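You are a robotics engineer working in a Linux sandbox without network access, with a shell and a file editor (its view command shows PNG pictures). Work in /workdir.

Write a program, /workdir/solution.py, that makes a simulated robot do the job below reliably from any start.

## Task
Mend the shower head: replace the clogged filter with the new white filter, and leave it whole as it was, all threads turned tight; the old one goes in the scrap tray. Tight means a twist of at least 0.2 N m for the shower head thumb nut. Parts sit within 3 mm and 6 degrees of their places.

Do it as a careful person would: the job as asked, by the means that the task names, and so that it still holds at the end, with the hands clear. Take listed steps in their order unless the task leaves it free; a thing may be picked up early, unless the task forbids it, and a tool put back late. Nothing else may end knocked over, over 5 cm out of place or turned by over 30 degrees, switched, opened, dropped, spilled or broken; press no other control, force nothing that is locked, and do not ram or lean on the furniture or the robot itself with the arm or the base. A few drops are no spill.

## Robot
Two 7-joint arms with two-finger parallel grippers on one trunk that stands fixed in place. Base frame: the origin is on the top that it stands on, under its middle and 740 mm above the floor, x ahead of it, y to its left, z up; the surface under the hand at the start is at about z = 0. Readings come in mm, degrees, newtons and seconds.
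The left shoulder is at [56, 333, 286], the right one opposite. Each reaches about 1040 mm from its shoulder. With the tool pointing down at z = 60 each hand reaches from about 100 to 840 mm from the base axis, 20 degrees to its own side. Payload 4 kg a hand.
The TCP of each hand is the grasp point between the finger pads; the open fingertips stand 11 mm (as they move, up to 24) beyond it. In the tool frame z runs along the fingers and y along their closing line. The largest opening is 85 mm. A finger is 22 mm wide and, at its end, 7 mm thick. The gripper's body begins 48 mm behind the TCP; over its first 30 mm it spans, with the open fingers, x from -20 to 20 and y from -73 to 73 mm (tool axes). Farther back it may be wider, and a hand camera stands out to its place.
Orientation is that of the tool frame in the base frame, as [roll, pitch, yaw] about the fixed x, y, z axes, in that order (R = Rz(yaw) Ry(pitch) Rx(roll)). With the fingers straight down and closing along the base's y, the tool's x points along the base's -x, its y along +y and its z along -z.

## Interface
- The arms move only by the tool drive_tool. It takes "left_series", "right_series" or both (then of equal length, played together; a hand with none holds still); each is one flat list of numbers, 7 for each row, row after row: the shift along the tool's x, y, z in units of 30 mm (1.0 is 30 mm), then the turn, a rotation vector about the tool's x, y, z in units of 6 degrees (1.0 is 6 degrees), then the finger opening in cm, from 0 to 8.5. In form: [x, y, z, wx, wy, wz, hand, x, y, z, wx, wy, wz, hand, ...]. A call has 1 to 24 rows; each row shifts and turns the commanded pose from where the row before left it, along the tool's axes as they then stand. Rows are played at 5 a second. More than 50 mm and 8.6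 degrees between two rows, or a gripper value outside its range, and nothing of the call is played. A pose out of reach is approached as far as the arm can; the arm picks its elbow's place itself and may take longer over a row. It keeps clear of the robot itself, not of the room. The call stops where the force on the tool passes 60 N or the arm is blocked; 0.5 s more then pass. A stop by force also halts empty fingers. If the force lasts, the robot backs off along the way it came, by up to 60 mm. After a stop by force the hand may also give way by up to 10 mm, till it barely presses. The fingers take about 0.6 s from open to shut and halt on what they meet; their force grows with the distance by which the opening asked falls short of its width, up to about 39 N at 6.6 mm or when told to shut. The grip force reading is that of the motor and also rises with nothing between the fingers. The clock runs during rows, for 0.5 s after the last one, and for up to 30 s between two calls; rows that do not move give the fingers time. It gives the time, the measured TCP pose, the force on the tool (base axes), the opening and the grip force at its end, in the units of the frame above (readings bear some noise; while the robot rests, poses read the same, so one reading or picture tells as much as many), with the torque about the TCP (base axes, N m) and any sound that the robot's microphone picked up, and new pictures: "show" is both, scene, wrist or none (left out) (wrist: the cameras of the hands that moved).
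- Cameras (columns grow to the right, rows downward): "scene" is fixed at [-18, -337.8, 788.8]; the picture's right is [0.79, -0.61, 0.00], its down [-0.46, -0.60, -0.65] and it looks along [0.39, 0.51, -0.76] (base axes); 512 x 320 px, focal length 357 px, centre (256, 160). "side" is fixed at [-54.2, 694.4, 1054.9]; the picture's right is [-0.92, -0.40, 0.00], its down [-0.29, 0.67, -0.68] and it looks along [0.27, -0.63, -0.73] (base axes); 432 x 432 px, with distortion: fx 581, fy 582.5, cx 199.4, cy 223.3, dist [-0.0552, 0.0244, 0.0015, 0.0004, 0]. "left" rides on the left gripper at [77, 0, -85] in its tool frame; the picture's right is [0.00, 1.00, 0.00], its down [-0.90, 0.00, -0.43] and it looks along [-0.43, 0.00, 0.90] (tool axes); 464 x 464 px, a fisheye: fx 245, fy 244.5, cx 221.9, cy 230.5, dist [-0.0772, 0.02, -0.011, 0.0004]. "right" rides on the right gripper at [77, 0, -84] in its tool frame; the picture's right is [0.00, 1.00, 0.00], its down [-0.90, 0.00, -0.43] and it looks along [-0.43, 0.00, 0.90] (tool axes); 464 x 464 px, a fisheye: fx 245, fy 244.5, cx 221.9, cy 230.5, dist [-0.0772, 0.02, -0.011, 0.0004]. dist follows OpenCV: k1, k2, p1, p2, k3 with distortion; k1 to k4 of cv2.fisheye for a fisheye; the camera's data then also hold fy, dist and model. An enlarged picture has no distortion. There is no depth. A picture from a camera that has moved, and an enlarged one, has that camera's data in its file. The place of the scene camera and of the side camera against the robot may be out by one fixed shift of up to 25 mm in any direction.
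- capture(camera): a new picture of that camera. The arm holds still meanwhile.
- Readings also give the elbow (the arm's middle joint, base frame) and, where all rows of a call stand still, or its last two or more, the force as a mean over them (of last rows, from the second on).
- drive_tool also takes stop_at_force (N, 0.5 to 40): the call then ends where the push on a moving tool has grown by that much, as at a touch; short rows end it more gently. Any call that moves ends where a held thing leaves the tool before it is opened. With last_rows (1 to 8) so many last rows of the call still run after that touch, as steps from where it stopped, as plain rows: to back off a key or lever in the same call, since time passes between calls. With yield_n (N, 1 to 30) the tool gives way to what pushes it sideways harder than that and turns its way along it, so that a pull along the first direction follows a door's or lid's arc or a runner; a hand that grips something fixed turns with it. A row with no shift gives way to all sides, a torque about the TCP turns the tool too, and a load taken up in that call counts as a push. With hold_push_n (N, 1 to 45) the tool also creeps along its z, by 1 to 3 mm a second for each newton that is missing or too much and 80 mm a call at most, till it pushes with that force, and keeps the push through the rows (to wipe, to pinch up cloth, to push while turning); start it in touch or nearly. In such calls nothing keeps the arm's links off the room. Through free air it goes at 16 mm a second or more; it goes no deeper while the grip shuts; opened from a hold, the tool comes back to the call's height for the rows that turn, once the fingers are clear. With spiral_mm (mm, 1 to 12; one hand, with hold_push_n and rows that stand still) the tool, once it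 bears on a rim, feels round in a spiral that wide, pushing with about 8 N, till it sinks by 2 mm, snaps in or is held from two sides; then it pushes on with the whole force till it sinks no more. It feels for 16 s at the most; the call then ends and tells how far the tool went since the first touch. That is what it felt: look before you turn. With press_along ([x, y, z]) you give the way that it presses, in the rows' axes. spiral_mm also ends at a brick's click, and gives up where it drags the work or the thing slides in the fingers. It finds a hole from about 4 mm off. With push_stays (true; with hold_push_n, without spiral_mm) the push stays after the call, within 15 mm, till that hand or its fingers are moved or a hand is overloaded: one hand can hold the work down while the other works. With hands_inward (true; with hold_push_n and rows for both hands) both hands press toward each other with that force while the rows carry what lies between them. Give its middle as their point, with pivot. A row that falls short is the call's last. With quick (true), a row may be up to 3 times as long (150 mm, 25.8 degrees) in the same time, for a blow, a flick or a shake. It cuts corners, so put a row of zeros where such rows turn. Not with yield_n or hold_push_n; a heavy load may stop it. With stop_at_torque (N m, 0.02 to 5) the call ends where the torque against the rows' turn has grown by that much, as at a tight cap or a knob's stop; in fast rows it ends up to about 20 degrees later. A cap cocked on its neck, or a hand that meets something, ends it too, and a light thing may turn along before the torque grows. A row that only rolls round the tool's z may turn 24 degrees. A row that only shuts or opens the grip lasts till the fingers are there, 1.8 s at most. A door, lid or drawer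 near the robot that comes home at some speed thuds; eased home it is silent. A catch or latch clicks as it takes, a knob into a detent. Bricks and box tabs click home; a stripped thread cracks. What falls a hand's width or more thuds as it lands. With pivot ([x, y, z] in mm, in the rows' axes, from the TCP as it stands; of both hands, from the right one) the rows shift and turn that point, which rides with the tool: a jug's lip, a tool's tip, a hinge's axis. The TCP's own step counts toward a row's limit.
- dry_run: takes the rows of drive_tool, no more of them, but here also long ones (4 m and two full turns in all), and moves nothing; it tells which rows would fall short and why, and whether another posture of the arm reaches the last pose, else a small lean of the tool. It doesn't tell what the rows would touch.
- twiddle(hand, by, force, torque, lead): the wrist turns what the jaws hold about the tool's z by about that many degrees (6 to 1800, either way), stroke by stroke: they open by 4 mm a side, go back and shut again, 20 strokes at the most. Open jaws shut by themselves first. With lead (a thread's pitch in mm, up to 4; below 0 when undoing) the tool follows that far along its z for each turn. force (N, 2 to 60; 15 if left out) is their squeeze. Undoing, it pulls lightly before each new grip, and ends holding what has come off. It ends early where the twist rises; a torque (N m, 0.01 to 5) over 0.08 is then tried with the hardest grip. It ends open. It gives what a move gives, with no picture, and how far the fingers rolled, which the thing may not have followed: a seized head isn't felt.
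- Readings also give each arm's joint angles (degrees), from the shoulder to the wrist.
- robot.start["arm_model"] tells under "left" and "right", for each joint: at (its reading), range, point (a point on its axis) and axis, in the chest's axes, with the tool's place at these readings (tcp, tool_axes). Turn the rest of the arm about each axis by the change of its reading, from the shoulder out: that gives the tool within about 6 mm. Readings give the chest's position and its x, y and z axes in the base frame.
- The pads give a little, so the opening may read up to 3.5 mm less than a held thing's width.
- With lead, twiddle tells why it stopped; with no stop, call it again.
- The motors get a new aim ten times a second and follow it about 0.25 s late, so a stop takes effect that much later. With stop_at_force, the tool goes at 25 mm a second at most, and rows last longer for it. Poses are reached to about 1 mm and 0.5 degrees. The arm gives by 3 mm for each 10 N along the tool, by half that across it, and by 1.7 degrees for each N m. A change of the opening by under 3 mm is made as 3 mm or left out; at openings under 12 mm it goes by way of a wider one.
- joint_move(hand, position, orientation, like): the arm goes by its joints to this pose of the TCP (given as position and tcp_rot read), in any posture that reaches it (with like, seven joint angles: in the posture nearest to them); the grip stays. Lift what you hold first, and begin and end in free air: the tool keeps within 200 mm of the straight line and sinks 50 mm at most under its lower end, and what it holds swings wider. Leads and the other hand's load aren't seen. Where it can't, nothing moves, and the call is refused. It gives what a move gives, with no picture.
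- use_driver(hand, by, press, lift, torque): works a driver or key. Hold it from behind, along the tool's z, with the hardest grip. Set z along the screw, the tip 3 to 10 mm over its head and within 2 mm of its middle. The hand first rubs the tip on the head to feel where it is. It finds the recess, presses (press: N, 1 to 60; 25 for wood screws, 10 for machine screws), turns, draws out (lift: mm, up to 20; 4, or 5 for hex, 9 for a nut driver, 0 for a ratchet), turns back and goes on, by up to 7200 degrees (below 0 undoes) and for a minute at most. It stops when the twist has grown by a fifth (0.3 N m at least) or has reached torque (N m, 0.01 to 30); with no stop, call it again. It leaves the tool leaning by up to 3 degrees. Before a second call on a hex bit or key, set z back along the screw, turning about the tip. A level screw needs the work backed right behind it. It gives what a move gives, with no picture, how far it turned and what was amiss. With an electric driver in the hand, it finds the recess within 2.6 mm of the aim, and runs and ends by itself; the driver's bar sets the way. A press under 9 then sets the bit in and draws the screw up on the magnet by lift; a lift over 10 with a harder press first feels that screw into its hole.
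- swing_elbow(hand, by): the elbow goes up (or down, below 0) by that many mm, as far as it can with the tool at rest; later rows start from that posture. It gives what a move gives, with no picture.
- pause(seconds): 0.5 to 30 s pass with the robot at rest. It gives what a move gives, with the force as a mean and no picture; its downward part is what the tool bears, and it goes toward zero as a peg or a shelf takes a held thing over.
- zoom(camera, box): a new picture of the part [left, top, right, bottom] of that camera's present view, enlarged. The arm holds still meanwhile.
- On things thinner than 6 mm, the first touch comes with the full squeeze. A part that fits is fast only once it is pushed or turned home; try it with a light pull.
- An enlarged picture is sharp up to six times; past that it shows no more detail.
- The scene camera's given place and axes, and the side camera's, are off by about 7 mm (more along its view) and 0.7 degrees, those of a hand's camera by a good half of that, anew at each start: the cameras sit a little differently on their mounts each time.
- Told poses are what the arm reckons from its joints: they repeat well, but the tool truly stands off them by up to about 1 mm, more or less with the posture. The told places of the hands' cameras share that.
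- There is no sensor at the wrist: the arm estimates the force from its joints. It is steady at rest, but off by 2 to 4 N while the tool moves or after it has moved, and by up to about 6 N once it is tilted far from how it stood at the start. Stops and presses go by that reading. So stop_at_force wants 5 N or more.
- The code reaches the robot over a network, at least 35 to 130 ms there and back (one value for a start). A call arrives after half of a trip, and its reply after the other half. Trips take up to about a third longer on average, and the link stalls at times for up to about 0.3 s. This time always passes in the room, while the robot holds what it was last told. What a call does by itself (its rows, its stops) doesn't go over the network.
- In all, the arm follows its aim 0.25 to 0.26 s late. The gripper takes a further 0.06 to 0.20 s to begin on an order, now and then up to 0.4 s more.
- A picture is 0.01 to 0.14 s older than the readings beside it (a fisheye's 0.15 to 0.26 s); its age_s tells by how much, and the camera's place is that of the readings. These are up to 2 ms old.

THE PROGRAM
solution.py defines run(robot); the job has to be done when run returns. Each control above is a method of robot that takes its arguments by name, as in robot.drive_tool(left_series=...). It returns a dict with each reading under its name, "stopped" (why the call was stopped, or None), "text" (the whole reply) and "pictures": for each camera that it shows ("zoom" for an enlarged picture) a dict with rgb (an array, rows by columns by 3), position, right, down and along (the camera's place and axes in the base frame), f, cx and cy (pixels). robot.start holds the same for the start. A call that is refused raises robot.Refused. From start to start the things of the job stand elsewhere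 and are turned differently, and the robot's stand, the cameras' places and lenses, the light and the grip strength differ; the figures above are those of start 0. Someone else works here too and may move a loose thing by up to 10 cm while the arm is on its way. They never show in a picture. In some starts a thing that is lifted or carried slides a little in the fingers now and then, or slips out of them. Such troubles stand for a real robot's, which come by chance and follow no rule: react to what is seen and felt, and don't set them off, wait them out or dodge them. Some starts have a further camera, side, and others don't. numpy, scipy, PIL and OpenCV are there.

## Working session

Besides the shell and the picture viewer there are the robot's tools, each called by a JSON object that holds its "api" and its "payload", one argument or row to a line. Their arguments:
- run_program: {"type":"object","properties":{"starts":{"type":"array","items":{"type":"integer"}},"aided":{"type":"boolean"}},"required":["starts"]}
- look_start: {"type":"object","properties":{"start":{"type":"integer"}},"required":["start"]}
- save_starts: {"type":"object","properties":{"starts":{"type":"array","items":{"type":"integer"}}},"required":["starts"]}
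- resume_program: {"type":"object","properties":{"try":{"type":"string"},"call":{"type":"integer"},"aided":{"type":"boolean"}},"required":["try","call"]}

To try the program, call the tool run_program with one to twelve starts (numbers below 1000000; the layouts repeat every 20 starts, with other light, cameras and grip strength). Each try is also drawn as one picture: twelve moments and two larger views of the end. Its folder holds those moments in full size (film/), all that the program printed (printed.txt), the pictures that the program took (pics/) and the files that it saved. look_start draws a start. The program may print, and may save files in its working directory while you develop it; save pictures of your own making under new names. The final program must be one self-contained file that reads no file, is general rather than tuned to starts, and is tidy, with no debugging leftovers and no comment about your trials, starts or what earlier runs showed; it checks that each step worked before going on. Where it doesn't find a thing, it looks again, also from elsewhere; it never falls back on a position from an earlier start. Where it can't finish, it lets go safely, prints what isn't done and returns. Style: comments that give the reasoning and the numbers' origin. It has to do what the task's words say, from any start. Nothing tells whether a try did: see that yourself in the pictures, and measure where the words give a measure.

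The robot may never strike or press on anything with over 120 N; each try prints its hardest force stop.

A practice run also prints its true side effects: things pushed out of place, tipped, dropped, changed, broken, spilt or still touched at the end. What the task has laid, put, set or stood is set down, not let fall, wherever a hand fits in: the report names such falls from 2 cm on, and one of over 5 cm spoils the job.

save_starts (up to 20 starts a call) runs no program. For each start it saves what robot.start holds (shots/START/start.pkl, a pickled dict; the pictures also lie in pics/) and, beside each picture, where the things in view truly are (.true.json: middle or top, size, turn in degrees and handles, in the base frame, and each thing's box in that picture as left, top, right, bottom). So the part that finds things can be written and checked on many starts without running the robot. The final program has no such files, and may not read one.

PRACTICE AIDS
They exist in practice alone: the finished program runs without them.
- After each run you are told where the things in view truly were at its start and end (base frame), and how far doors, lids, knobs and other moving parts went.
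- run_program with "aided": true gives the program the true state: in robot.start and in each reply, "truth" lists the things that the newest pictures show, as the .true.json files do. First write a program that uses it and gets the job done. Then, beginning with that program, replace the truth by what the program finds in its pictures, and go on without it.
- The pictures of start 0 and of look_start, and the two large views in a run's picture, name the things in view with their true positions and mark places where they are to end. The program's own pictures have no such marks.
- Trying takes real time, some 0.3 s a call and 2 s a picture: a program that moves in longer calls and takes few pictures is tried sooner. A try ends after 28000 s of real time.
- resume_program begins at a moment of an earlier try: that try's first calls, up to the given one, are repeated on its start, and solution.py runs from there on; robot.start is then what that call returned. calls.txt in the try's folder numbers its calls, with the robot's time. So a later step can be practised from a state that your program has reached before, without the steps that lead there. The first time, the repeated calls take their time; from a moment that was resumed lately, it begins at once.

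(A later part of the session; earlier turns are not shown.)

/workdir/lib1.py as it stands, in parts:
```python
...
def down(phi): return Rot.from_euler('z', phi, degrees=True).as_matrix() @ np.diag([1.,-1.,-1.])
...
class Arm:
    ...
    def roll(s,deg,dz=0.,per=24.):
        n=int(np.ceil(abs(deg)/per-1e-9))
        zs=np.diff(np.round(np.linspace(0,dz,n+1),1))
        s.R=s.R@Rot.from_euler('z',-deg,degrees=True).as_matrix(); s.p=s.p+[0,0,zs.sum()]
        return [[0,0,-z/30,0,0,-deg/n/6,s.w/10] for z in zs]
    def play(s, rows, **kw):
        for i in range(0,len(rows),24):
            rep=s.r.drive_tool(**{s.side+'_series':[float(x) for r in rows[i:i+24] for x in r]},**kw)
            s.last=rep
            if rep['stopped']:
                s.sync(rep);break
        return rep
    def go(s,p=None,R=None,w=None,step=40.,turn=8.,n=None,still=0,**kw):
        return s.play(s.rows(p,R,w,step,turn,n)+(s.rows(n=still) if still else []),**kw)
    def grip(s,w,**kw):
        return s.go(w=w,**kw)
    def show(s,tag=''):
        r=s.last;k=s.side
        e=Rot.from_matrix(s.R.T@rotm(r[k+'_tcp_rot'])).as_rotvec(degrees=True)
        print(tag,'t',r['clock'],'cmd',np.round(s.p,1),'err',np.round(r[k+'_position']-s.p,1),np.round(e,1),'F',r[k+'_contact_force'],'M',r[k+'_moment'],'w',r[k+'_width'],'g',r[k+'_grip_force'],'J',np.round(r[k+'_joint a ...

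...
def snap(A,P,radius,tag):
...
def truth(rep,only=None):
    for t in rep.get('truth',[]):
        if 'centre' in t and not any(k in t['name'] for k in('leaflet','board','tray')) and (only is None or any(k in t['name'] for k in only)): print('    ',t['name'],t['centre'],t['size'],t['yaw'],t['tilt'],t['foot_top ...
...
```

{"api": "run_program", "payload": {
  "starts": [19,5,18,7],
  "aided": true
}}

```text
start 19: the program crashed; ended at 259 s after 167 calls; force stops 1, the hardest at 81 N; side effects: none; picture: runs/006_start19/film.png
truly, at the start (base frame, mm): white filter middle [320.0, 68.0, 15.0], turned 65.0 degrees; spray face middle [330.0, 260.0, 81.0], turned -90.0 degrees; shower head thumb nut middle [330.0, 260.0, 108.0], turned -90.0 degrees; scrap tray top [310.0, -20.0, 13.0], turned -90.0 degrees; scrap tray middle [310.0, -20.0, 20.0], turned -90.0 degrees; shower head body middle [330.0, 260.0, 61.0], turned -90.0 degrees; shower head parts board middle [360.0, 260.0, 13.0], turned -90.0 degrees; shower head leaflet middle [637.0, 260.0, 133.0], turned -90.0 degrees
truly, at the end (base frame, mm): white filter middle [320.0, 68.0, 15.0], turned 65.0 degrees; flow limiter middle [312.0, -6.0, 82.0], turned -72.0 degrees; swirl wheel middle [470.0, 390.0, 15.0], turned -86.0 degrees; spray face middle [391.0, 390.0, 29.0], turned -85.0 degrees; shower head thumb nut middle [469.0, 481.0, 16.0], turned 55.0 degrees; clogged filter middle [311.0, -7.0, 71.0], turned -88.0 degrees; scrap tray top [311.0, -19.0, 13.0], turned -90.0 degrees; shower head body middle [311.0, -6.0, 64.0], turned -88.0 degrees; scrap tray middle [311.0, -19.0, 20.0], turned -90.0 degrees; shower head parts board middle [360.0, 260.0, 13.0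], turned -90.0 degrees; shower head leaflet middle [637.0, 260.0, 133.0], turned -90.0 degrees
, 55.0, 40.0] -85.0 0 [9.0, 49.0]
     shower head thumb nut [469.0, 481.0, 16.0] [27.0, 27.0, 14.0] 55.0 0 [9.0, 23.0]
     clogged filter [311.0, -7.0, 71.0] [40.0, 38.0, 12.0] -88.0 0 [65.0, 77.0]
     shower head body [311.0, -6.0, 64.0] [56.0, 56.0, 103.0] -88.0 0 [13.0, 116.0]
     white filter [320.0, 68.0, 15.0] [40.0, 38.0, 12.0] 65.0 0 [9.0, 21.0]
     flow limiter [320.0, 260.0, 162.0] [30.0, 29.0, 11.0] -75.0 0 [157.0, 168.0]
     swirl wheel [470.0, 390.0, 15.0] [40.0, 40.0, 11.0] -86.0 0 [9.0, 20.0]
     spray face [391.0, 390.0, 29.0] [56.0, 55.0, 40.0] -85.0 0 [9.0, 49.0]
     shower head thumb nut [469.0, 481.0, 16.0] [27.0, 27.0, 14.0] 55.0 0 [9.0, 23.0]
     clogged filter [311.0, -7.0, 71.0] [40.0, 38.0, 12.0] -88.0 0 [65.0, 77.0]
     shower head body [311.0, -6.0, 64.0] [56.0, 56.0, 103.0] -88.0 0 [13.0, 116.0]
above t 252.4 cmd [310.8  -5.2 141.7] err [0.5 0.6 0.3] [-0.2  0.1  0. ] F [-1.7, -1.4, 0.0] M [0.15, -0.31, 0.0] w 28.4 g 41.4 J [ 67  27  20 107 -12  48 -41] 
enter t 254.5 cmd [310.8  -5.2 129.8] err [0.3 0.2 0.2] [-0.2  0.1  0. ] F [-2.5, -1.2, 0.9] M [0.14, -0.43, 0.18] w 28.4 g 41.6 J [ 67  28  19 108 -12  46 -41] 
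seat t 256.7 cmd [311.5  -5.4 101.3] err [0. 0. 0.] [0. 0. 0.] F [-1.2, -1.4, 3.2] M [0.14, -0.22, 0.13] w 28.4 g 41.4 J [ 66  31  18 109 -14  42 -40] stopped in row 7 (left hand): the force on the tool changed by as much as was asked; the commanded pose now lies on the row's line, as far along as the tool got
open t 257.9 cmd [311.5  -5.4 101.3] err [-0.1  0.1 -0.1] [0. 0. 0.] F [-1.2, -1.1, 2.4] M [0.12, -0.23, 0.12] w 43.6 g 0.0 J [ 66  31  18 109 -14  42 -40] 
Traceback (most recent call last):
  File "solution.py", line 161, in run
    thread(A,H,floor,g,name,name)
    ~~~~~~^^^^^^^^^^^^^^^^^^^^^^^
  File "solution.py", line 115, in thread
    rep=snap(A,np.array([H[0],H[1],floor+g[1]]),45,'seated '+tag);truth(rep)
  File "solution.py", line 63, in snap
    rep=A.r.zoom(camera=A.side,box=[int(u-half),int(v-half),int(u-half)+int(2*half),int(v-half)+int(2*half)])
Refused: -41 is not a number from 0 to 464

start 5: the program crashed; ended at 243 s after 149 calls; force stops 1, the hardest at 79 N; side effects: none; picture: runs/006_start5/film.png
truly, at the start (base frame, mm): white filter middle [343.0, -36.0, 15.0], turned -126.0 degrees; spray face middle [280.0, 160.0, 81.0], turned -90.0 degrees; shower head thumb nut middle [280.0, 160.0, 108.0], turned -90.0 degrees; scrap tray top [260.0, -120.0, 13.0], turned -90.0 degrees; scrap tray middle [260.0, -120.0, 20.0], turned -90.0 degrees; shower head body middle [280.0, 160.0, 61.0], turned -90.0 degrees; shower head leaflet middle [589.0, 123.0, 133.0], turned -90.0 degrees; shower head parts board middle [310.0, 160.0, 13.0], turned -90.0 degrees
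truly, at the end (base frame, mm): white filter middle [264.0, -125.0, 83.0], turned -128.0 degrees; flow limiter middle [338.0, 380.0, 15.0], turned -93.0 degrees; swirl wheel middle [419.0, 290.0, 15.0], turned -94.0 degrees; spray face middle [340.0, 290.0, 29.0], turned -92.0 degrees; shower head thumb nut middle [416.0, 379.0, 16.0], turned 94.0 degrees; clogged filter middle [263.0, -125.0, 71.0], turned -89.0 degrees; scrap tray top [260.0, -120.0, 13.0], turned -90.0 degrees; shower head body middle [263.0, -125.0, 64.0], turned -89.0 degrees; scrap tray middle [260.0, -120.0, 20.0], turned -90.0 degrees; shower head parts board middle [310.0, 160.0, 13.0], turned -90.0 degrees; shower head leaflet middle [589.0, 123.0, 133.0], turned -90.0 degrees
 49.0]
     shower head thumb nut [416.0, 379.0, 16.0] [27.0, 27.0, 14.0] 94.0 0 [9.0, 23.0]
     clogged filter [263.0, -124.0, 71.0] [40.0, 38.0, 12.0] -89.0 0 [65.0, 77.0]
     shower head body [263.0, -125.0, 65.0] [56.0, 56.0, 103.0] -89.0 0 [13.0, 116.0]
     white filter [271.0, 160.0, 163.0] [40.0, 38.0, 12.0] -128.0 0 [157.0, 169.0]
     flow limiter [338.0, 380.0, 15.0] [30.0, 29.0, 11.0] -93.0 0 [9.0, 20.0]
     swirl wheel [419.0, 290.0, 15.0] [40.0, 40.0, 11.0] -94.0 0 [9.0, 20.0]
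     spray face [340.0, 290.0, 29.0] [56.0, 55.0, 40.0] -92.0 0 [9.0, 49.0]
     shower head thumb nut [416.0, 379.0, 16.0] [27.0, 27.0, 14.0] 94.0 0 [9.0, 23.0]
     clogged filter [263.0, -124.0, 71.0] [40.0, 38.0, 12.0] -89.0 0 [65.0, 77.0]
     shower head body [263.0, -125.0, 65.0] [56.0, 56.0, 103.0] -89.0 0 [13.0, 116.0]
above t 236.2 cmd [ 262.5 -125.2  140.7] err [-1.8 -0.4  0.2] [-0. -0. -0.] F [0.0, -0.5, -0.5] M [0.16, -0.12, -0.15] w 40.0 g 37.6 J [ 82  36  25  91 -17  57 -51] 
enter t 238.1 cmd [ 262.5 -125.2  128.9] err [-0.6 -0.4  0.4] [-0. -0. -0.] F [0.2, -0.3, 1.8] M [0.01, -0.01, 0.04] w 40.0 g 37.4 J [ 81  37  24  92 -18  55 -51] 
seat t 240.2 cmd [ 261.9 -125.5  101.7] err [0. 0. 0.] [0. 0. 0.] F [-1.0, -0.5, 2.2] M [0.12, -0.14, 0.11] w 40.0 g 37.5 J [ 80  39  23  93 -19  51 -50] stopped in row 8 (left hand): the force on the tool changed by as much as was asked; the commanded pose now lies on the row's line, as far along as the tool got
open t 241.4 cmd [ 261.9 -125.5  101.7] err [ 0.1  0.1 -0.2] [0.1 0.  0. ] F [-0.4, -1.1, 0.9] M [0.09, -0.15, 0.09] w 51.6 g 0.1 J [ 80  39  23  93 -19  51 -50] 
Traceback (most recent call last):
  File "solution.py", line 161, in run
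    thread(A,H,floor,g,name,name)
    ~~~~~~^^^^^^^^^^^^^^^^^^^^^^^
  File "solution.py", line 115, in thread
    rep=snap(A,np.array([H[0],H[1],floor+g[1]]),45,'seated '+tag);truth(rep)
  File "solution.py", line 63, in snap
    rep=A.r.zoom(camera=A.side,box=[int(u-half),int(v-half),int(u-half)+int(2*half),int(v-half)+int(2*half)])
Refused: -40 is not a number from 0 to 464

start 18: the program crashed; ended at 241 s after 146 calls; force stops 1, the hardest at 76 N; side effects: none; picture: runs/006_start18/film.png
truly, at the start (base frame, mm): white filter middle [270.0, -72.0, 15.0], turned -13.0 degrees; spray face middle [280.0, 110.0, 81.0], turned -90.0 degrees; shower head thumb nut middle [280.0, 110.0, 108.0], turned -90.0 degrees; scrap tray top [260.0, -170.0, 13.0], turned -90.0 degrees; shower head body middle [280.0, 110.0, 61.0], turned -90.0 degrees; scrap tray middle [260.0, -170.0, 20.0], turned -90.0 degrees; shower head leaflet middle [587.0, 110.0, 133.0], turned -90.0 degrees; shower head parts board middle [310.0, 110.0, 13.0], turned -90.0 degrees
truly, at the end (base frame, mm): white filter middle [262.0, -173.0, 100.0], turned -12.0 degrees; flow limiter middle [340.0, 330.0, 15.0], turned -95.0 degrees; swirl wheel middle [420.0, 241.0, 15.0], turned -91.0 degrees; spray face middle [340.0, 240.0, 29.0], turned -84.0 degrees; shower head thumb nut middle [420.0, 330.0, 16.0], turned 51.0 degrees; clogged filter middle [262.0, -173.0, 71.0], turned -87.0 degrees; scrap tray top [260.0, -170.0, 13.0], turned -90.0 degrees; shower head body middle [261.0, -173.0, 64.0], turned -87.0 degrees; scrap tray middle [260.0, -170.0, 20.0], turned -90.0 degrees; shower head parts board middle [310.0, 110.0, 13.0], turned -90.0 degrees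; shower head leaflet middle [587.0, 110.0, 133.0], turned -90.0 degrees
9.0, 49.0]
     shower head thumb nut [420.0, 330.0, 16.0] [27.0, 27.0, 14.0] 51.0 0 [9.0, 23.0]
     clogged filter [261.0, -172.0, 71.0] [40.0, 38.0, 12.0] -88.0 0 [65.0, 77.0]
     shower head body [261.0, -172.0, 65.0] [56.0, 56.0, 103.0] -88.0 0 [13.0, 116.0]
     white filter [270.0, 111.0, 163.0] [40.0, 38.0, 12.0] -13.0 0 [157.0, 169.0]
     flow limiter [340.0, 330.0, 15.0] [30.0, 29.0, 11.0] -95.0 0 [9.0, 20.0]
     swirl wheel [420.0, 241.0, 15.0] [40.0, 40.0, 11.0] -91.0 0 [9.0, 20.0]
     spray face [340.0, 240.0, 29.0] [56.0, 55.0, 40.0] -84.0 0 [9.0, 49.0]
     shower head thumb nut [420.0, 330.0, 16.0] [27.0, 27.0, 14.0] 51.0 0 [9.0, 23.0]
     clogged filter [261.0, -172.0, 71.0] [40.0, 38.0, 12.0] -88.0 0 [65.0, 77.0]
     shower head body [261.0, -172.0, 65.0] [56.0, 56.0, 103.0] -88.0 0 [13.0, 116.0]
above t 235.1 cmd [ 261.1 -172.5  141.4] err [0.2 0.2 0.4] [-0.  -0.1 -0. ] F [-0.6, -0.6, 0.7] M [0.06, -0.16, -0.02] w 39.6 g 42.6 J [ 78  40  17  81 -12  61 -58] 
enter t 237.1 cmd [ 261.1 -172.5  128.9] err [ 0.   0.1 -0.5] [ 0.1 -0.1  0. ] F [0.4, -0.9, 1.5] M [0.2, 0.06, 0.03] w 39.6 g 42.1 J [ 78  41  17  82 -13  59 -58] 
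seat t 238.5 cmd [ 261.  -171.9  120.9] err [0. 0. 0.] [0. 0. 0.] F [0.4, 1.0, -1.0] M [-0.02, 0.06, -0.13] w 39.6 g 41.9 J [ 77  42  16  82 -13  58 -58] stopped in row 4 (left hand): the force on the tool changed by as much as was asked; the commanded pose now lies on the row's line, as far along as the tool got
open t 239.5 cmd [ 261.  -171.9  120.9] err [-0.1 -0.2  1.7] [0. 0. 0.] F [1.2, 1.1, 1.0] M [-0.05, 0.23, -0.17] w 52.4 g 0.1 J [ 77  41  16  82 -13  58 -58] 
Traceback (most recent call last):
  File "solution.py", line 161, in run
    thread(A,H,floor,g,name,name)
    ~~~~~~^^^^^^^^^^^^^^^^^^^^^^^
  File "solution.py", line 115, in thread
    rep=snap(A,np.array([H[0],H[1],floor+g[1]]),45,'seated '+tag);truth(rep)
  File "solution.py", line 63, in snap
    rep=A.r.zoom(camera=A.side,box=[int(u-half),int(v-half),int(u-half)+int(2*half),int(v-half)+int(2*half)])
Refused: -38 is not a number from 0 to 464

start 7: the program crashed; ended at 239 s after 145 calls; force stops 1, the hardest at 81 N; side effects: none; picture: runs/006_start7/film.png
truly, at the start (base frame, mm): white filter middle [415.0, -55.0, 15.0], turned -5.0 degrees; spray face middle [330.0, 160.0, 81.0], turned -90.0 degrees; shower head thumb nut middle [330.0, 160.0, 108.0], turned -90.0 degrees; scrap tray top [310.0, -120.0, 13.0], turned -90.0 degrees; shower head body middle [330.0, 160.0, 61.0], turned -90.0 degrees; scrap tray middle [310.0, -120.0, 20.0], turned -90.0 degrees; shower head parts board middle [360.0, 160.0, 13.0], turned -90.0 degrees; shower head leaflet middle [647.0, 213.0, 133.0], turned -90.0 degrees
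truly, at the end (base frame, mm): white filter middle [311.0, -121.0, 103.0], turned -2.0 degrees; flow limiter middle [391.0, 380.0, 15.0], turned -87.0 degrees; swirl wheel middle [470.0, 290.0, 15.0], turned -86.0 degrees; spray face middle [390.0, 290.0, 29.0], turned -85.0 degrees; shower head thumb nut middle [471.0, 380.0, 16.0], turned 34.0 degrees; clogged filter middle [310.0, -121.0, 71.0], turned -86.0 degrees; scrap tray top [310.0, -120.0, 13.0], turned -90.0 degrees; shower head body middle [310.0, -120.0, 64.0], turned -86.0 degrees; scrap tray middle [310.0, -120.0, 20.0], turned -90.0 degrees; shower head parts board middle [360.0, 160.0, 13.0], turned -90.0 degrees
   shower head thumb nut [471.0, 380.0, 16.0] [27.0, 27.0, 14.0] 34.0 0 [9.0, 23.0]
     clogged filter [311.0, -122.0, 71.0] [40.0, 38.0, 12.0] -87.0 0 [65.0, 77.0]
     shower head body [311.0, -121.0, 65.0] [56.0, 56.0, 103.0] -87.0 0 [13.0, 116.0]
     white filter [321.0, 160.0, 161.0] [40.0, 38.0, 12.0] -4.0 0 [155.0, 167.0]
     flow limiter [391.0, 380.0, 15.0] [30.0, 29.0, 11.0] -87.0 0 [9.0, 20.0]
     swirl wheel [470.0, 290.0, 15.0] [40.0, 40.0, 11.0] -86.0 0 [9.0, 20.0]
     spray face [390.0, 290.0, 29.0] [56.0, 55.0, 40.0] -85.0 0 [9.0, 49.0]
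     shower head thumb nut [471.0, 380.0, 16.0] [27.0, 27.0, 14.0] 34.0 0 [9.0, 23.0]
     clogged filter [311.0, -122.0, 71.0] [40.0, 38.0, 12.0] -87.0 0 [65.0, 77.0]
     shower head body [311.0, -121.0, 65.0] [56.0, 56.0, 103.0] -87.0 0 [13.0, 116.0]
above t 232.8 cmd [ 310.6 -120.8  141.8] err [ 0.2  0.2 -0.5] [-0.1  0.  -0.1] F [-1.0, 0.7, -1.7] M [-0.16, -0.13, 0.15] w 38.9 g 40.9 J [ 68  37  12  87  -8  57 -54] 
enter t 235.1 cmd [ 310.6 -120.8  128.9] err [ 0.2  0.  -0.8] [-0.1  0.  -0.1] F [-0.8, 0.3, -0.5] M [0.03, -0.02, 0.25] w 38.9 g 41.7 J [ 68  38  12  88  -9  55 -54] 
seat t 236.4 cmd [ 311.2 -121.8  123.8] err [0. 0. 0.] [0. 0. 0.] F [-0.9, 0.0, -3.3] M [0.02, -0.11, 0.24] w 38.9 g 40.8 J [ 68  38  11  88  -9  55 -54] stopped in row 4 (left hand): the force on the tool changed by as much as was asked; the commanded pose now lies on the row's line, as far along as the tool got
open t 237.5 cmd [ 311.2 -121.8  123.8] err [-0.3  0.8  0.1] [-0.1 -0.   0. ] F [-1.1, 0.3, -1.4] M [-0.03, -0.05, 0.18] w 52.6 g 0.0 J [ 68  38  11  88  -9  55 -54] 
Traceback (most recent call last):
  File "solution.py", line 161, in run
    thread(A,H,floor,g,name,name)
    ~~~~~~^^^^^^^^^^^^^^^^^^^^^^^
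  File "solution.py", line 115, in thread
    rep=snap(A,np.array([H[0],H[1],floor+g[1]]),45,'seated '+tag);truth(rep)
  File "solution.py", line 63, in snap
    rep=A.r.zoom(camera=A.side,box=[int(u-half),int(v-half),int(u-half)+int(2*half),int(v-half)+int(2*half)])
Refused: -39 is not a number from 0 to 464
```

```bash
cd /workdir; grep -v "joints allow" runs/006_start7/printed.txt | cut -c1-220 | awk '!/^     /{print; delete s} /^     /{k=$0; if(!(k in g)){print}; g[k]=1}' | sed 's/stopped in row/STOP/' | head -150
```

```text
R t 2.4 cmd [ 450. -340.  350.] err [-0.2 -0.8 -0.2] [-0.1  0.  -0.2] F [-0.6, 0.7, 0.2] M [-0.23, -0.06, -0.1] w 85.3 g 0.0 J [ 11  10  16  87  -3  83 138] 
jm t 8.5 cmd [330.3  99.9 329.5] err [0. 0. 0.] [0. 0. 0.] F [-0.5, 1.5, -2.2] M [-0.15, 0.04, 0.28] w 85.3 g 0.1 J [ 26   7 -16  95   2  78 -42] 
    []
 t 10.4 cmd [330. 160. 160.] err [-0.2  0.8  0. ] [ 0.1  0.2 -0. ] F [0.2, 0.4, -1.3] M [-0.03, -0.04, 0.33] w 39.6 g 0.0 J [ 21  14 -13 122   5  44 -37] 
nut t 19.1 cmd [330.  160.  127.5] err [-0.5  0.   0.4] [ 0.1  0.1 -0.1] F [-1.3, 1.1, -1.1] M [-0.2, -0.2, 0.29] w 39.6 g 0.0 J [-20  52 -87 123  58  68  54] 
shut t 20.3 cmd [330.  160.  127.5] err [-0.6  0.   0.6] [0.2 0.  0.2] F [-1.5, 1.1, -0.8] M [-0.21, -0.17, 0.12] w 25.6 g 22.4 J [-20  52 -87 124  58  68  54] 
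turn t 24.4 cmd [330.  160.  128.3] err [0.  0.8 0.2] [-0.2 -0.3 -0. ] F [-0.9, -0.4, -1.3] M [-0.3, 0.01, 0.34] w 24.8 g 21.8 J [ 86  37  80 127 -46  56 -68] 
     spray face [330.0, 160.0, 81.0] [56.0, 55.0, 40.0] -88.0 0 [61.0, 101.0]
     shower head thumb nut [330.0, 159.0, 109.0] [27.0, 27.0, 14.0] 157.0 0 [102.0, 116.0]
     shower head body [330.0, 160.0, 61.0] [56.0, 56.0, 103.0] -88.0 0 [9.0, 112.0]
shut t 29.2 cmd [330.  160.  128.3] err [0.9 0.9 1.1] [-0.1  0.   0. ] F [0.2, 0.8, 2.3] M [-0.16, 0.04, 0.21] w 26.6 g 27.8 J [-20  52 -87 123  58  68  54] 
turn t 32.6 cmd [330.  160.  129.1] err [-0.2  0.4  0.5] [-0.1 -0.1 -0.3] F [-0.8, 0.4, -1.5] M [-0.14, -0.2, 0.14] w 25.2 g 21.4 J [ 87  37  81 126 -46  56 -69] 
shut t 38.1 cmd [330.  160.  129.1] err [0.1 0.8 1.1] [ 0.2 -0.2  0. ] F [1.1, 1.0, -1.5] M [-0.07, -0.09, 0.13] w 26.6 g 27.9 J [-20  52 -87 123  58  68  54] 
turn t 41.7 cmd [330.  160.  129.9] err [-0.3 -0.4  0.3] [-0.1  0.  -0.1] F [-1.6, 0.1, -2.2] M [0.05, -0.04, 0.2] w 24.8 g 21.7 J [ 87  38  81 126 -46  57 -69] 
shut t 46.3 cmd [330.  160.  129.9] err [-0.2  0.1  0.4] [-0.   0.   0.1] F [-0.7, 0.1, -1.7] M [-0.03, -0.05, 0.32] w 26.6 g 27.5 J [-20  52 -87 123  58  68  54] 
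turn t 50.4 cmd [330.  160.  130.7] err [ 0.   0.8 -0. ] [ 0.  -0.1  0.1] F [0.2, -0.2, -2.1] M [-0.2, -0.09, 0.16] w 25.2 g 20.6 J [ 86  37  81 126 -46  56 -69] 
shut t 55.9 cmd [330.  160.  130.7] err [0.4 0.7 1.1] [-0.   0.   0.1] F [-0.8, 0.9, -1.5] M [-0.14, -0.07, 0.25] w 26.6 g 27.0 J [-20  51 -87 123  57  68  55] 
turn t 59.3 cmd [330.  160.  131.5] err [ 0.  -1.   0.4] [-0.2  0.   0. ] F [-0.5, 0.2, -1.1] M [-0.18, -0.02, 0.27] w 25.2 g 21.6 J [ 87  37  81 126 -46  56 -69] 
shut t 64.0 cmd [330.  160.  131.5] err [0.2 0.5 0.5] [0.1 0.1 0.2] F [0.1, -0.4, -0.8] M [-0.06, -0.11, 0.18] w 26.6 g 27.9 J [-20  51 -87 123  57  68  55] 
turn t 68.1 cmd [330.  160.  132.3] err [0.1 0.8 0.2] [ 0.1  0.  -0. ] F [-1.7, -0.6, -1.1] M [-0.09, -0.12, 0.23] w 24.8 g 21.7 J [ 87  37  81 126 -45  57 -69] 
     spray face [330.0, 160.0, 81.0] [56.0, 55.0, 40.0] -86.0 0 [61.0, 101.0]
     shower head thumb nut [330.0, 160.0, 113.0] [27.0, 27.0, 14.0] -158.0 1 [106.0, 120.0]
     shower head body [330.0, 160.0, 61.0] [56.0, 56.0, 103.0] -87.0 0 [9.0, 112.0]
shut t 73.8 cmd [330.  160.  132.3] err [0.  0.5 0.7] [-0.1 -0.1  0.1] F [0.3, 1.1, -0.8] M [-0.03, 0.04, 0.29] w 26.6 g 27.4 J [-20  51 -87 123  57  68  55] 
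turn t 77.3 cmd [330.  160.  133.1] err [-0.2 -0.4  0.2] [-0.1  0.  -0.1] F [-1.3, 0.0, -1.5] M [-0.11, -0.33, 0.29] w 25.2 g 21.5 J [ 87  37  81 126 -45  57 -70] 
shut t 81.9 cmd [330.  160.  133.1] err [ 0.  -0.5  0.4] [ 0.  -0.1  0. ] F [0.8, -0.7, -1.1] M [-0.02, -0.05, 0.26] w 26.6 g 27.6 J [-20  51 -87 123  57  68  55] 
turn t 85.3 cmd [330.  160.  133.9] err [-0.4 -0.7  0. ] [-0.1 -0.   0. ] F [-0.6, 0.8, -1.6] M [-0.09, -0.05, 0.36] w 25.2 g 21.1 J [ 87  37  81 126 -45  57 -70] 
shut t 90.1 cmd [330.  160.  133.9] err [0.1 0.5 1. ] [ 0.2 -0.  -0.2] F [-0.3, 0.0, -1.4] M [0.04, 0.0, 0.35] w 26.6 g 28.5 J [-20  50 -87 123  56  68  55] 
turn t 93.5 cmd [330.  160.  134.7] err [-0.5 -0.2  0.3] [-0.3 -0.1 -0. ] F [-0.7, 0.9, -1.6] M [-0.08, 0.08, 0.27] w 24.8 g 21.4 J [ 88  37  82 126 -45  57 -70] 
     spray face [330.0, 160.0, 81.0] [56.0, 55.0, 40.0] -85.0 1 [61.0, 102.0]
     shower head thumb nut [330.0, 159.0, 115.0] [27.0, 27.0, 14.0] 157.0 1 [108.0, 122.0]
     shower head body [330.0, 160.0, 61.0] [56.0, 56.0, 103.0] -87.0 1 [9.0, 113.0]
shut t 98.3 cmd [330.  160.  134.7] err [0.4 0.1 0.3] [ 0.  -0.1  0.1] F [-1.0, 0.6, -1.2] M [-0.18, -0.13, 0.33] w 26.6 g 27.3 J [-20  50 -87 123  56  68  56] 
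turn t 101.8 cmd [330.  160.  135.5] err [-0.4 -0.7  0.6] [-0.3 -0.   0. ] F [-0.8, -0.2, -2.0] M [0.12, -0.09, 0.18] w 24.8 g 20.8 J [ 88  36  82 126 -45  57 -70] 
     spray face [330.0, 159.0, 81.0] [56.0, 55.0, 40.0] -86.0 1 [61.0, 102.0]
     shower head thumb nut [329.0, 159.0, 117.0] [27.0, 27.0, 14.0] 22.0 0 [110.0, 124.0]
     shower head body [330.0, 160.0, 61.0] [56.0, 56.0, 103.0] -88.0 1 [9.0, 113.0]
shut t 106.7 cmd [330.  160.  135.5] err [-0.1  0.3  0.7] [ 0.1 -0.  -0.3] F [0.2, 0.2, -2.0] M [-0.02, -0.08, 0.21] w 26.6 g 27.5 J [-21  50 -87 123  56  68  56] 
turn t 110.0 cmd [330.  160.  136.3] err [ 0.  -0.7  0.3] [-0.4 -0.2 -0.2] F [0.2, 0.1, -1.2] M [0.13, 0.19, 0.43] w 25.2 g 22.0 J [ 88  36  82 126 -45  57 -70] 
     shower head thumb nut [330.0, 159.0, 116.0] [27.0, 27.0, 14.0] -114.0 0 [109.0, 123.0]
     shower head body [330.0, 160.0, 61.0] [56.0, 56.0, 103.0] -88.0 1 [9.0, 112.0]
shut t 114.8 cmd [330.  160.  136.3] err [-0.2  0.   0.1] [ 0.3 -0.1  0. ] F [0.0, 0.9, -1.0] M [-0.05, -0.07, 0.2] w 26.6 g 27.7 J [-21  50 -87 123  56  67  56] 
turn t 118.2 cmd [330.  160.  136.3] err [ 0.1 -0.3  0.6] [-0.2  0.  -0.3] F [0.1, 0.1, -1.2] M [0.01, 0.04, 0.2] w 26.3 g 26.6 J [ 88  36  82 126 -44  57 -70] 
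     shower head thumb nut [330.0, 161.0, 116.0] [27.0, 27.0, 14.0] 124.0 0 [109.0, 123.0]
     white filter [415.0, -55.0, 15.0] [40.0, 38.0, 12.0] -5.0 0 [9.0, 21.0]
     swirl wheel [330.0, 160.0, 90.0] [40.0, 40.0, 11.0] -86.0 0 [84.0, 95.0]
     shower head thumb nut [329.0, 161.0, 124.0] [27.0, 27.0, 14.0] 124.0 0 [117.0, 131.0]
(np.float64(26.30000000000001), 14, 27)
     shower head thumb nut [470.0, 381.0, 21.0] [27.0, 27.0, 14.0] 34.0 1 [14.0, 28.0]
down nut t 128.7 cmd [470.  380.   34.8] err [ 0.3 -0.3  1.9] [ 0.1  0.1 -0.2] F [-0.7, -0.5, 2.3] M [0.01, 0.0, 0.31] w 26.3 g 26.7 J [  5  38  18 113 -21  32  27] 
open t 129.7 cmd [470.  380.   34.8] err [ 0.1 -0.2  0.7] [ 0.1  0.1 -0.2] F [-1.1, -0.4, -0.5] M [-0.06, -0.03, 0.31] w 41.8 g 0.0 J [  5  38  18 113 -21  31  27] 
     shower head thumb nut [471.0, 380.0, 16.0] [27.0, 27.0, 14.0] 34.0 0 [9.0, 23.0]
at spray face t 138.9 cmd [330.  160.  103.1] err [0.2 0.4 0.2] [ 0.1  0.1 -0.2] F [-0.8, -0.7, -1.4] M [0.08, -0.06, 0.33] w 75.6 g 0.1 J [ 45  21  16 127 -10  33 -21] 
grip t 140.7 cmd [330.  160.  103.1] err [0.1 0.5 0.2] [ 0.2  0.1 -0.2] F [-0.7, -0.7, -1.2] M [0.07, -0.04, 0.35] w 55.4 g 41.3 J [ 45  21  16 127 -10  33 -21] 
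lift t 142.7 cmd [330.  160.  162.1] err [-0.4  0.5  1.2] [ 0.1  0.1 -0.2] F [0.0, 0.4, -2.8] M [-0.02, -0.13, 0.14] w 55.4 g 41.7 J [ 47  13  18 122  -6  45 -26] 
     flow limiter [330.0, 160.0, 79.0] [30.0, 29.0, 11.0] -87.0 0 [73.0, 84.0]
     spray face [330.0, 161.0, 141.0] [56.0, 55.0, 40.0] -86.0 0 [121.0, 161.0]
     clogged filter [330.0, 160.0, 67.0] [40.0, 38.0, 12.0] -88.0 0 [61.0, 73.0]
     spray face [390.0, 290.0, 36.0] [56.0, 55.0, 40.0] -86.0 0 [15.0, 56.0]
down spray face t 148.2 cmd [390.  290.   50.6] err [ 0.2 -0.3  0.8] [ 0.2  0.1 -0.2] F [0.0, 1.1, -0.8] M [-0.24, -0.03, 0.24] w 55.4 g 42.0 J [ 19  30  16 128 -19  24  12] 
open t 149.2 cmd [390.  290.   50.6] err [ 0.1 -0.3  0.7] [ 0.2  0.1 -0.2] F [-0.2, 1.4, -1.3] M [-0.26, -0.02, 0.25] w 69.5 g 0.0 J [ 19  30  16 128 -19  24  12] 
     spray face [390.0, 290.0, 29.0] [56.0, 55.0, 40.0] -85.0 0 [9.0, 49.0]
at swirl wheel t 157.1 cmd [330.  160.  108.6] err [0.  0.2 0.3] [ 0.2  0.1 -0.2] F [0.0, 0.7, -1.3] M [-0.08, 0.02, 0.19] w 59.8 g 0.1 J [ 45  20  17 127 -10  34 -22] 
grip t 158.4 cmd [330.  160.  108.6] err [-0.1  0.2  0.5] [ 0.1  0.1 -0.2] F [0.0, 0.7, -1.2] M [-0.07, 0.02, 0.2] w 40.0 g 37.0 J [ 45  20  17 127 -10  34 -22] 
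lift t 160.0 cmd [330.  160.  144.6] err [-0.1  0.2  0.5] [ 0.1  0.1 -0.2] F [-1.2, 1.3, -2.7] M [-0.13, -0.04, 0.12] w 40.0 g 37.2 J [ 47  16  18 124  -7  42 -24] 
     swirl wheel [330.0, 160.0, 126.0] [40.0, 40.0, 11.0] -86.0 0 [120.0, 131.0]
     swirl wheel [470.0, 291.0, 21.0] [40.0, 40.0, 11.0] -86.0 0 [15.0, 26.0]
down swirl wheel t 165.6 cmd [470.  290.   33.1] err [0.  0.  0.9] [ 0.2  0.1 -0.2] F [0.0, 0.4, 0.1] M [0.09, -0.05, 0.29] w 40.0 g 36.9 J [ 16  38  15 113 -18  30  12] 
open t 166.7 cmd [470.  290.   33.1] err [-0.2 -0.3  0.8] [ 0.2  0.1 -0.2] F [0.0, 0.3, -0.2] M [0.07, -0.05, 0.29] w 53.6 g 0.0 J [ 16  38  15 113 -18  30  12] 
     swirl wheel [470.0, 290.0, 15.0] [40.0, 40.0, 11.0] -86.0 0 [9.0, 20.0]
at flow limiter t 176.7 cmd [330.4 159.5  97.9] err [-0.4  0.2  0.5] [ 0.2  0.1 -0.2] F [-0.4, 0.4, -1.2] M [-0.13, -0.06, 0.25] w 49.0 g 0.1 J [ 44  22  15 127 -10  32 -21] 
grip t 177.9 cmd [330.4 159.5  97.9] err [-0.4  0.2  0.7] [ 0.2  0.1 -0.2] F [-0.5, 0.6, -1.2] M [-0.17, -0.07, 0.25] w 29.9 g 38.7 J [ 44  22  15 127 -10  32 -21] 
lift t 179.8 cmd [330.4 159.5 144.9] err [-0.4  0.1  0.7] [ 0.1  0.1 -0.2] F [-0.2, 0.1, -1.3] M [0.02, -0.09, 0.24] w 29.9 g 37.5 J [ 46  16  17 124  -6  42 -25] 
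     flow limiter [330.0, 160.0, 126.0] [30.0, 29.0, 11.0] -87.0 0 [120.0, 132.0]
     clogged filter [330.0, 160.0, 67.0] [40.0, 38.0, 12.0] -87.0 0 [61.0, 73.0]
     flow limiter [390.0, 380.0, 22.0] [30.0, 29.0, 11.0] -87.0 0 [16.0, 27.0]
down flow limiter t 185.7 cmd [390.  380.   34.3] err [0.2 0.  0.1] [ 0.2 -0.  -0.2] F [-1.2, -0.3, -1.9] M [0.05, -0.13, 0.41] w 29.9 g 37.5 J [  2  33  15 128 -22  21  31] 
open t 186.9 cmd [390.  380.   34.3] err [ 0.1 -0.1  0.2] [ 0.2  0.1 -0.2] F [-1.2, -0.3, -1.8] M [0.05, -0.12, 0.4] w 42.8 g 0.1 J [  2  33  15 128 -22  21  31] 
     flow limiter [391.0, 380.0, 15.0] [30.0, 29.0, 11.0] -87.0 0 [9.0, 20.0]
at clogged filter t 197.3 cmd [330.  159.3  85.7] err [-0.4 -0.1  0.5] [ 0.1  0.1 -0.2] F [-1.1, -0.2, -0.9] M [0.17, -0.18, 0.25] w 57.6 g 0.0 J [ 42  24  12 128 -10  29 -22] 
grip t 198.5 cmd [330.  159.3  85.7] err [-0.4  0.   0.5] [ 0.1  0.1 -0.2] F [-1.2, -0.2, -0.9] M [0.15, -0.19, 0.25] w 40.0 g 42.0 J [ 42  24  12 128 -10  29 -22] 
lift t 200.6 cmd [330.  159.3 144.7] err [-0.1  0.4  0.8] [ 0.1  0.1 -0.2] F [-0.9, 0.1, -2.6] M [0.04, -0.14, 0.23] w 40.0 g 42.0 J [ 44  15  15 124  -6  42 -26] 
     clogged filter [330.0, 160.0, 126.0] [40.0, 38.0, 12.0] -87.0 1 [120.0, 133.0]
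     shower head body [330.0, 160.0, 120.0] [56.0, 56.0, 103.0] -88.0 1 [68.0, 172.0]
     clogged filter [311.0, -122.0, 71.0] [40.0, 38.0, 12.0] -87.0 0 [65.0, 77.0]
down clogged filter t 206.8 cmd [ 310.7 -122.2   87.9] err [0. 0. 0.] [0. 0. 0.] F [-1.4, 0.7, -2.6] M [-0.03, -0.14, 0.35] w 40.0 g 41.5 J [ 67  42  10  89  -9  50 -54] STOP 3 (left hand): the force on the too
open t 207.8 cmd [ 310.7 -122.2   87.9] err [0. 0. 0.] [0. 0. 0.] F [-1.5, 1.0, -1.3] M [-0.03, -0.13, 0.33] w 52.9 g 0.0 J [ 67  42  10  89  -9  50 -54] 
     shower head body [311.0, -121.0, 65.0] [56.0, 56.0, 103.0] -87.0 0 [13.0, 116.0]
at white filter t 219.2 cmd [415.  -55.   33.9] err [-0.4  0.2  0.2] [ 0.1 -0.  -0.2] F [-0.7, 0.3, -1.1] M [0.13, 0.0, 0.21] w 57.6 g 0.1 J [ 54  47  11  90 -12  44 -38] 
grip t 221.8 cmd [415.  -55.   33.9] err [ 0.7 -0.6  0.4] [-0.1  0.  -0.1] F [-2.7, 0.1, 1.7] M [0.07, 0.08, 0.13] w 38.9 g 42.0 J [ 54  47  11  90 -12  44 -38] 
lift t 223.2 cmd [415.  -55.   63.9] err [ 0.2  0.2 -0.9] [-0.1  0.  -0.1] F [-0.8, 0.5, -1.2] M [-0.21, -0.13, 0.3] w 38.9 g 42.2 J [ 54  44  12  89 -11  48 -38] 
     white filter [415.0, -55.0, 44.0] [40.0, 38.0, 12.0] -4.0 0 [38.0, 50.0]
     white filter [321.0, 160.0, 161.0] [40.0, 38.0, 12.0] -4.0 0 [155.0, 167.0]
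above t 232.8 cmd [ 310.6 -120.8  141.8] err [ 0.2  0.2 -0.5] [-0.1  0.  -0.1] F [-1.0, 0.7, -1.7] M [-0.16, -0.13, 0.15] w 38.9 g 40.9 J [ 68  37  12  87  -8  57 -54] 
enter t 235.1 cmd [ 310.6 -120.8  128.9] err [ 0.2  0.  -0.8] [-0.1  0.  -0.1] F [-0.8, 0.3, -0.5] M [0.03, -0.02, 0.25] w 38.9 g 41.7 J [ 68  38  12  88  -9  55 -54] 
seat t 236.4 cmd [ 311.2 -121.8  123.8] err [0. 0. 0.] [0. 0. 0.] F [-0.9, 0.0, -3.3] M [0.02, -0.11, 0.24] w 38.9 g 40.8 J [ 68  38  11  88  -9  55 -54] STOP 4 (left hand): the force on the tool changed by as 
open t 237.5 cmd [ 311.2 -121.8  123.8] err [-0.3  0.8  0.1] [-0.1 -0.   0. ] F [-1.1, 0.3, -1.4] M [-0.03, -0.05, 0.18] w 52.6 g 0.0 J [ 68  38  11  88  -9  55 -54] 
Traceback (most recent call last):
  File "solution.py", line 161, in run
    thread(A,H,floor,g,name,name)
    ~~~~~~^^^^^^^^^^^^^^^^^^^^^^^
  File "solution.py", line 115, in thread
    rep=snap(A,np.array([H[0],H[1],floor+g[1]]),45,'seated '+tag);truth(rep)
  File "solution.py", line 63, in snap
    rep=A.r.zoom(camera=A.side,box=[int(u-half),int(v-half),int(u-half)+int(2*half),int(v-half)+int(2*half)])
Refused: -39 is not a number from 0 to 464
```

```bash
cd /workdir; cat > lm.py <<'EOF'
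import sys,pickle,numpy as np
from PIL import Image,ImageDraw
def sheet(items,out,cols=6,cell=320):
    rows=(len(items)+cols-1)//cols
    im=Image.new('RGB',(cols*cell,rows*cell))
    for i,(tag,rgb) in enumerate(items):
        a=Image.fromarray(np.asarray(rgb));s=cell/max(a.size);a=a.resize((int(a.width*s),int(a.height*s)),Image.LANCZOS)
        ImageDraw.Draw(a).text((3,3),tag,fill=(255,255,0))
        im.paste(a,((i%cols)*cell,(i//cols)*cell))
    im.save(out)
if __name__=='__main__':
    L=pickle.load(open(sys.argv[1]+'/log.pkl','rb'))
    idx=eval(sys.argv[2]) if len(sys.argv)>2 else range(len(L))
    idx=[i for i in idx if i<len(L)]
    sheet([(f"{i} {L[i]['tag']}",L[i]['pic']['rgb']) for i in idx],'pics/a.png',*[int(a) for a in sys.argv[3:]])
EOF
python3 lm.py runs/006_start7 "range(9,45)" 6 300
```

```text
(no output)
```

View /workdir/pics/a.png

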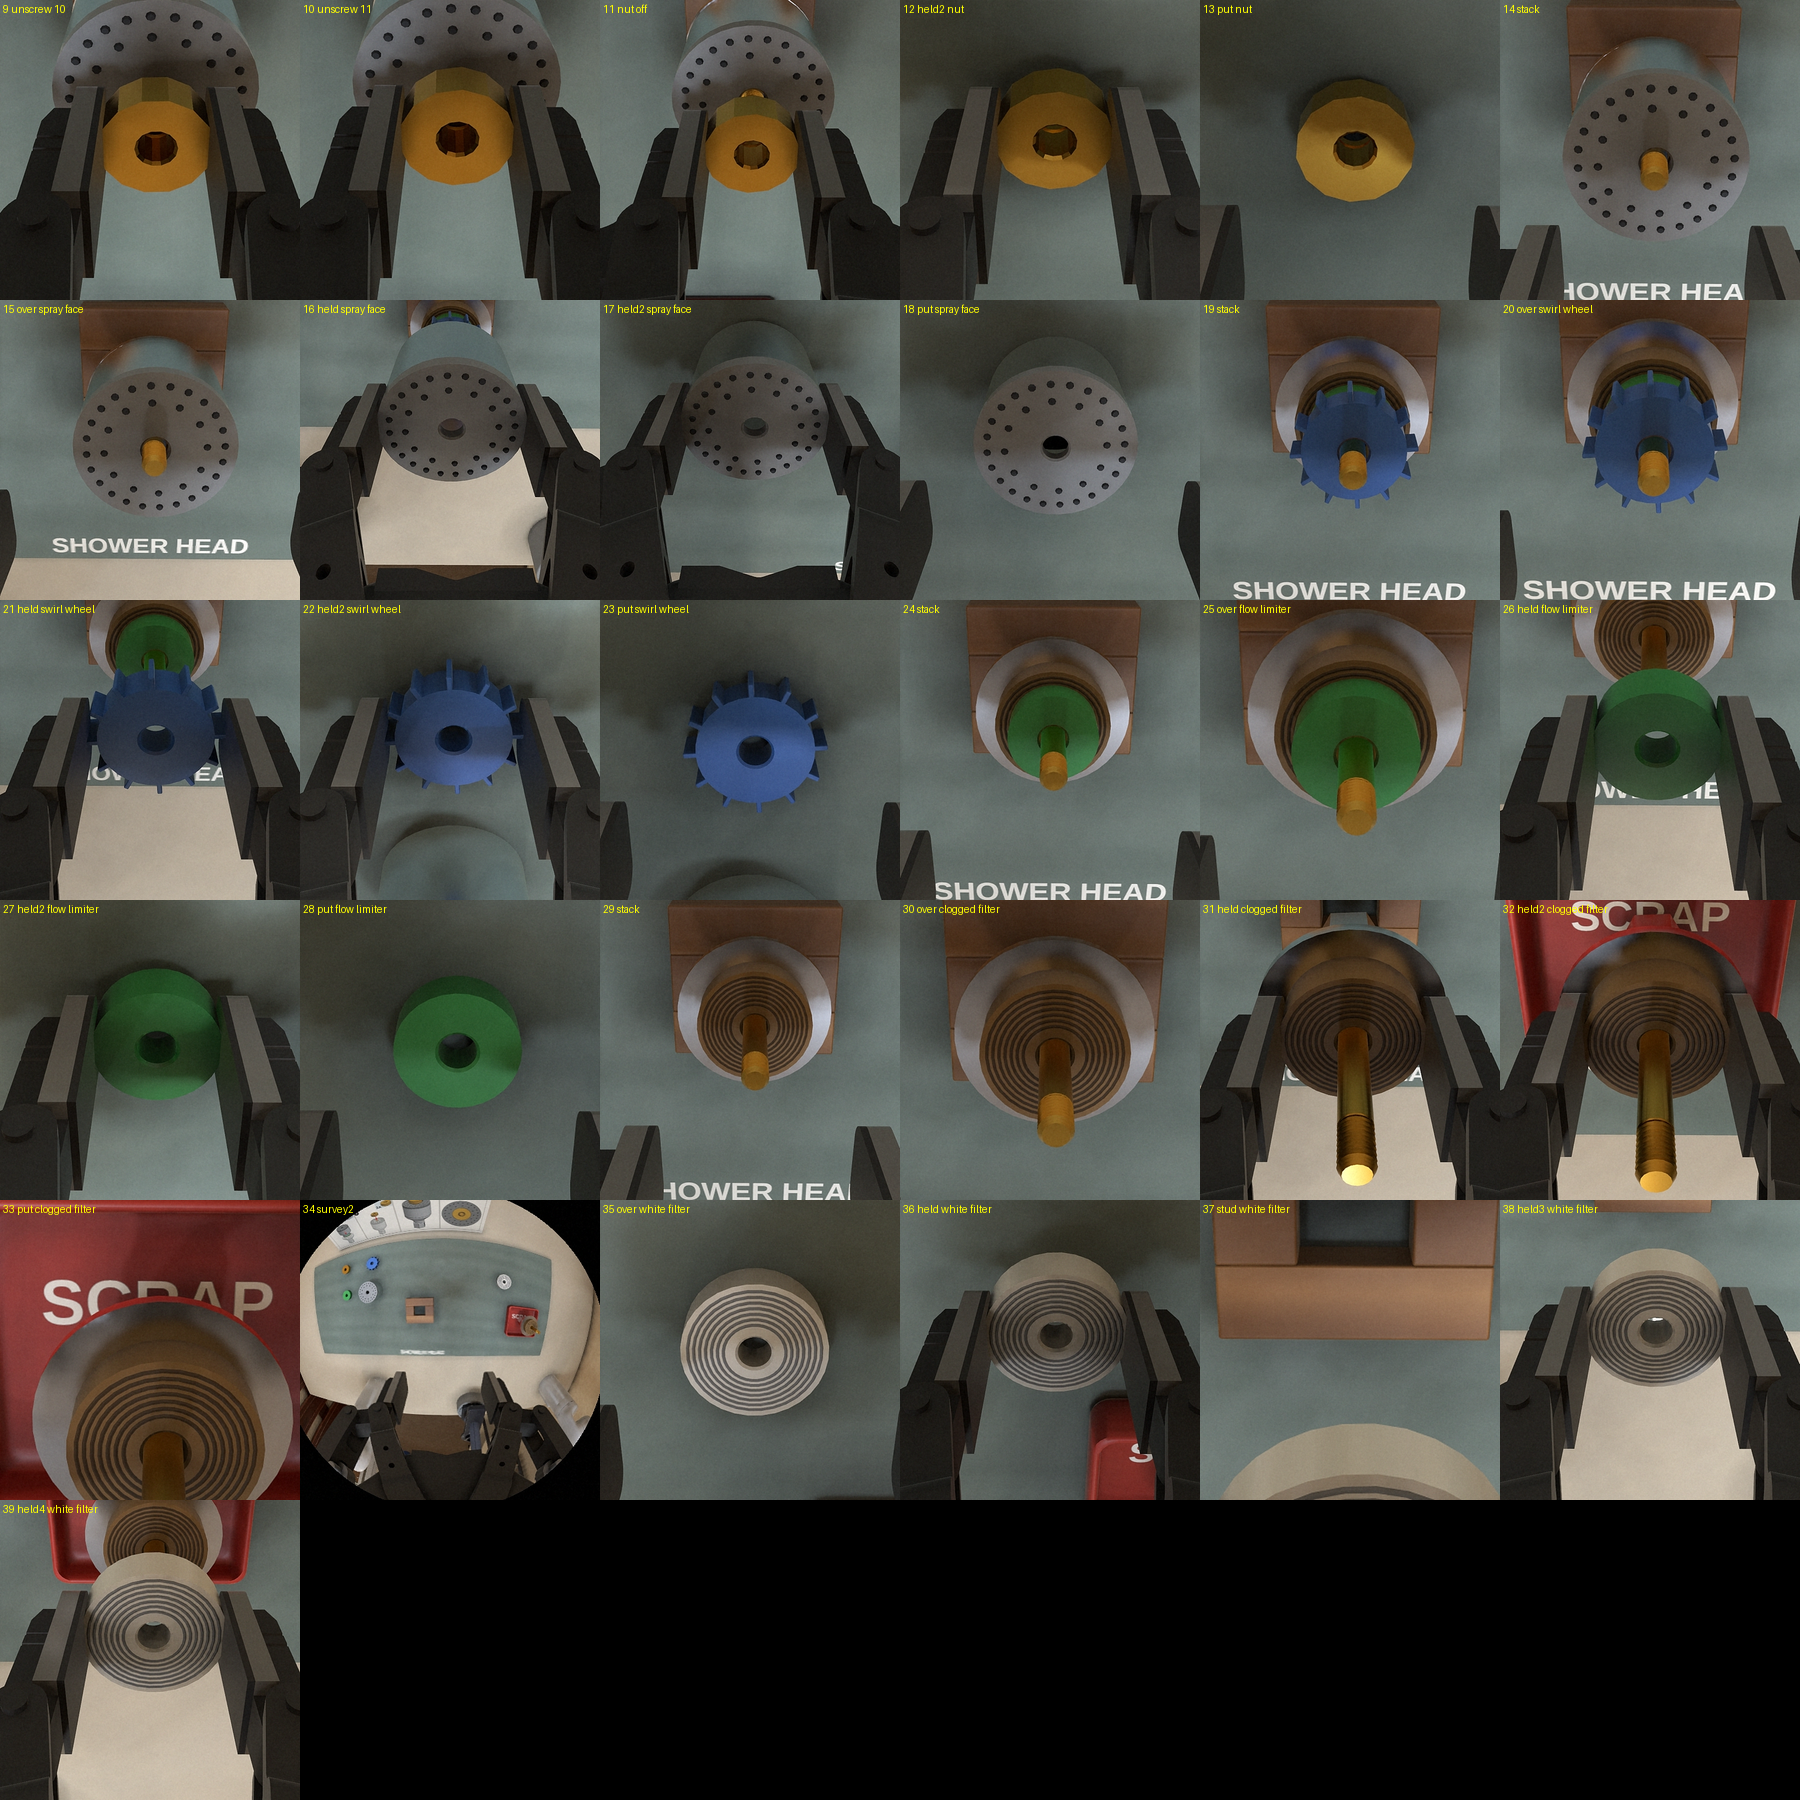

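```bash
cd /workdir; awk '$2>192 && $2<202' runs/006_start7/calls.txt; cat > t6.py <<'EOF'
def run(robot):
    A=Arm(robot,'left');A.R=down(0) if False else A.R
    H=np.array([330.,160.,0]);A.show('start');p0=A.p.copy()
    def see(tag):
        A.show(tag);rep=snap(A,np.array([330,160,75.]),45,tag);truth(rep,['clogged','body'])
    A.grip(32);see('grip')
    A.go(p0+[0,0,6],step=1,still=2);see('lift6')
    A.go(p0,step=2,still=1)
    A.play(A.roll(30,per=6)+A.roll(-60,per=6)+A.roll(30,per=6));see('twisted')
    A.go(p0+[0,0,6],step=1,still=2);see('lift6 after twist')
    A.play(A.roll(60,per=12)+A.roll(-60,per=12));see('twist up')
    A.go(p0,step=2,still=1)
    A.play(A.roll(90,6,per=12));see('helix')
    A.play(A.roll(-90,6,per=12));see('helix')
    A.go(p0,step=2,still=1);see('down')
    A.go(p0+[3,0,0],step=1,still=2);see('side')
    A.go(p0+[3,0,8],step=1,still=2);see('side lift')
    A.grip(55);see('open')
EOF
cat lib1.py t6.py > solution.py
```

```text
107 192.5 s drive_tool
108 193.4 s drive_tool
109 193.6 s zoom
110 194.6 s drive_tool
111 194.8 s zoom
112 196.2 s drive_tool
113 197.3 s drive_tool
114 198.5 s drive_tool
115 200.6 s drive_tool
116 200.7 s zoom
```

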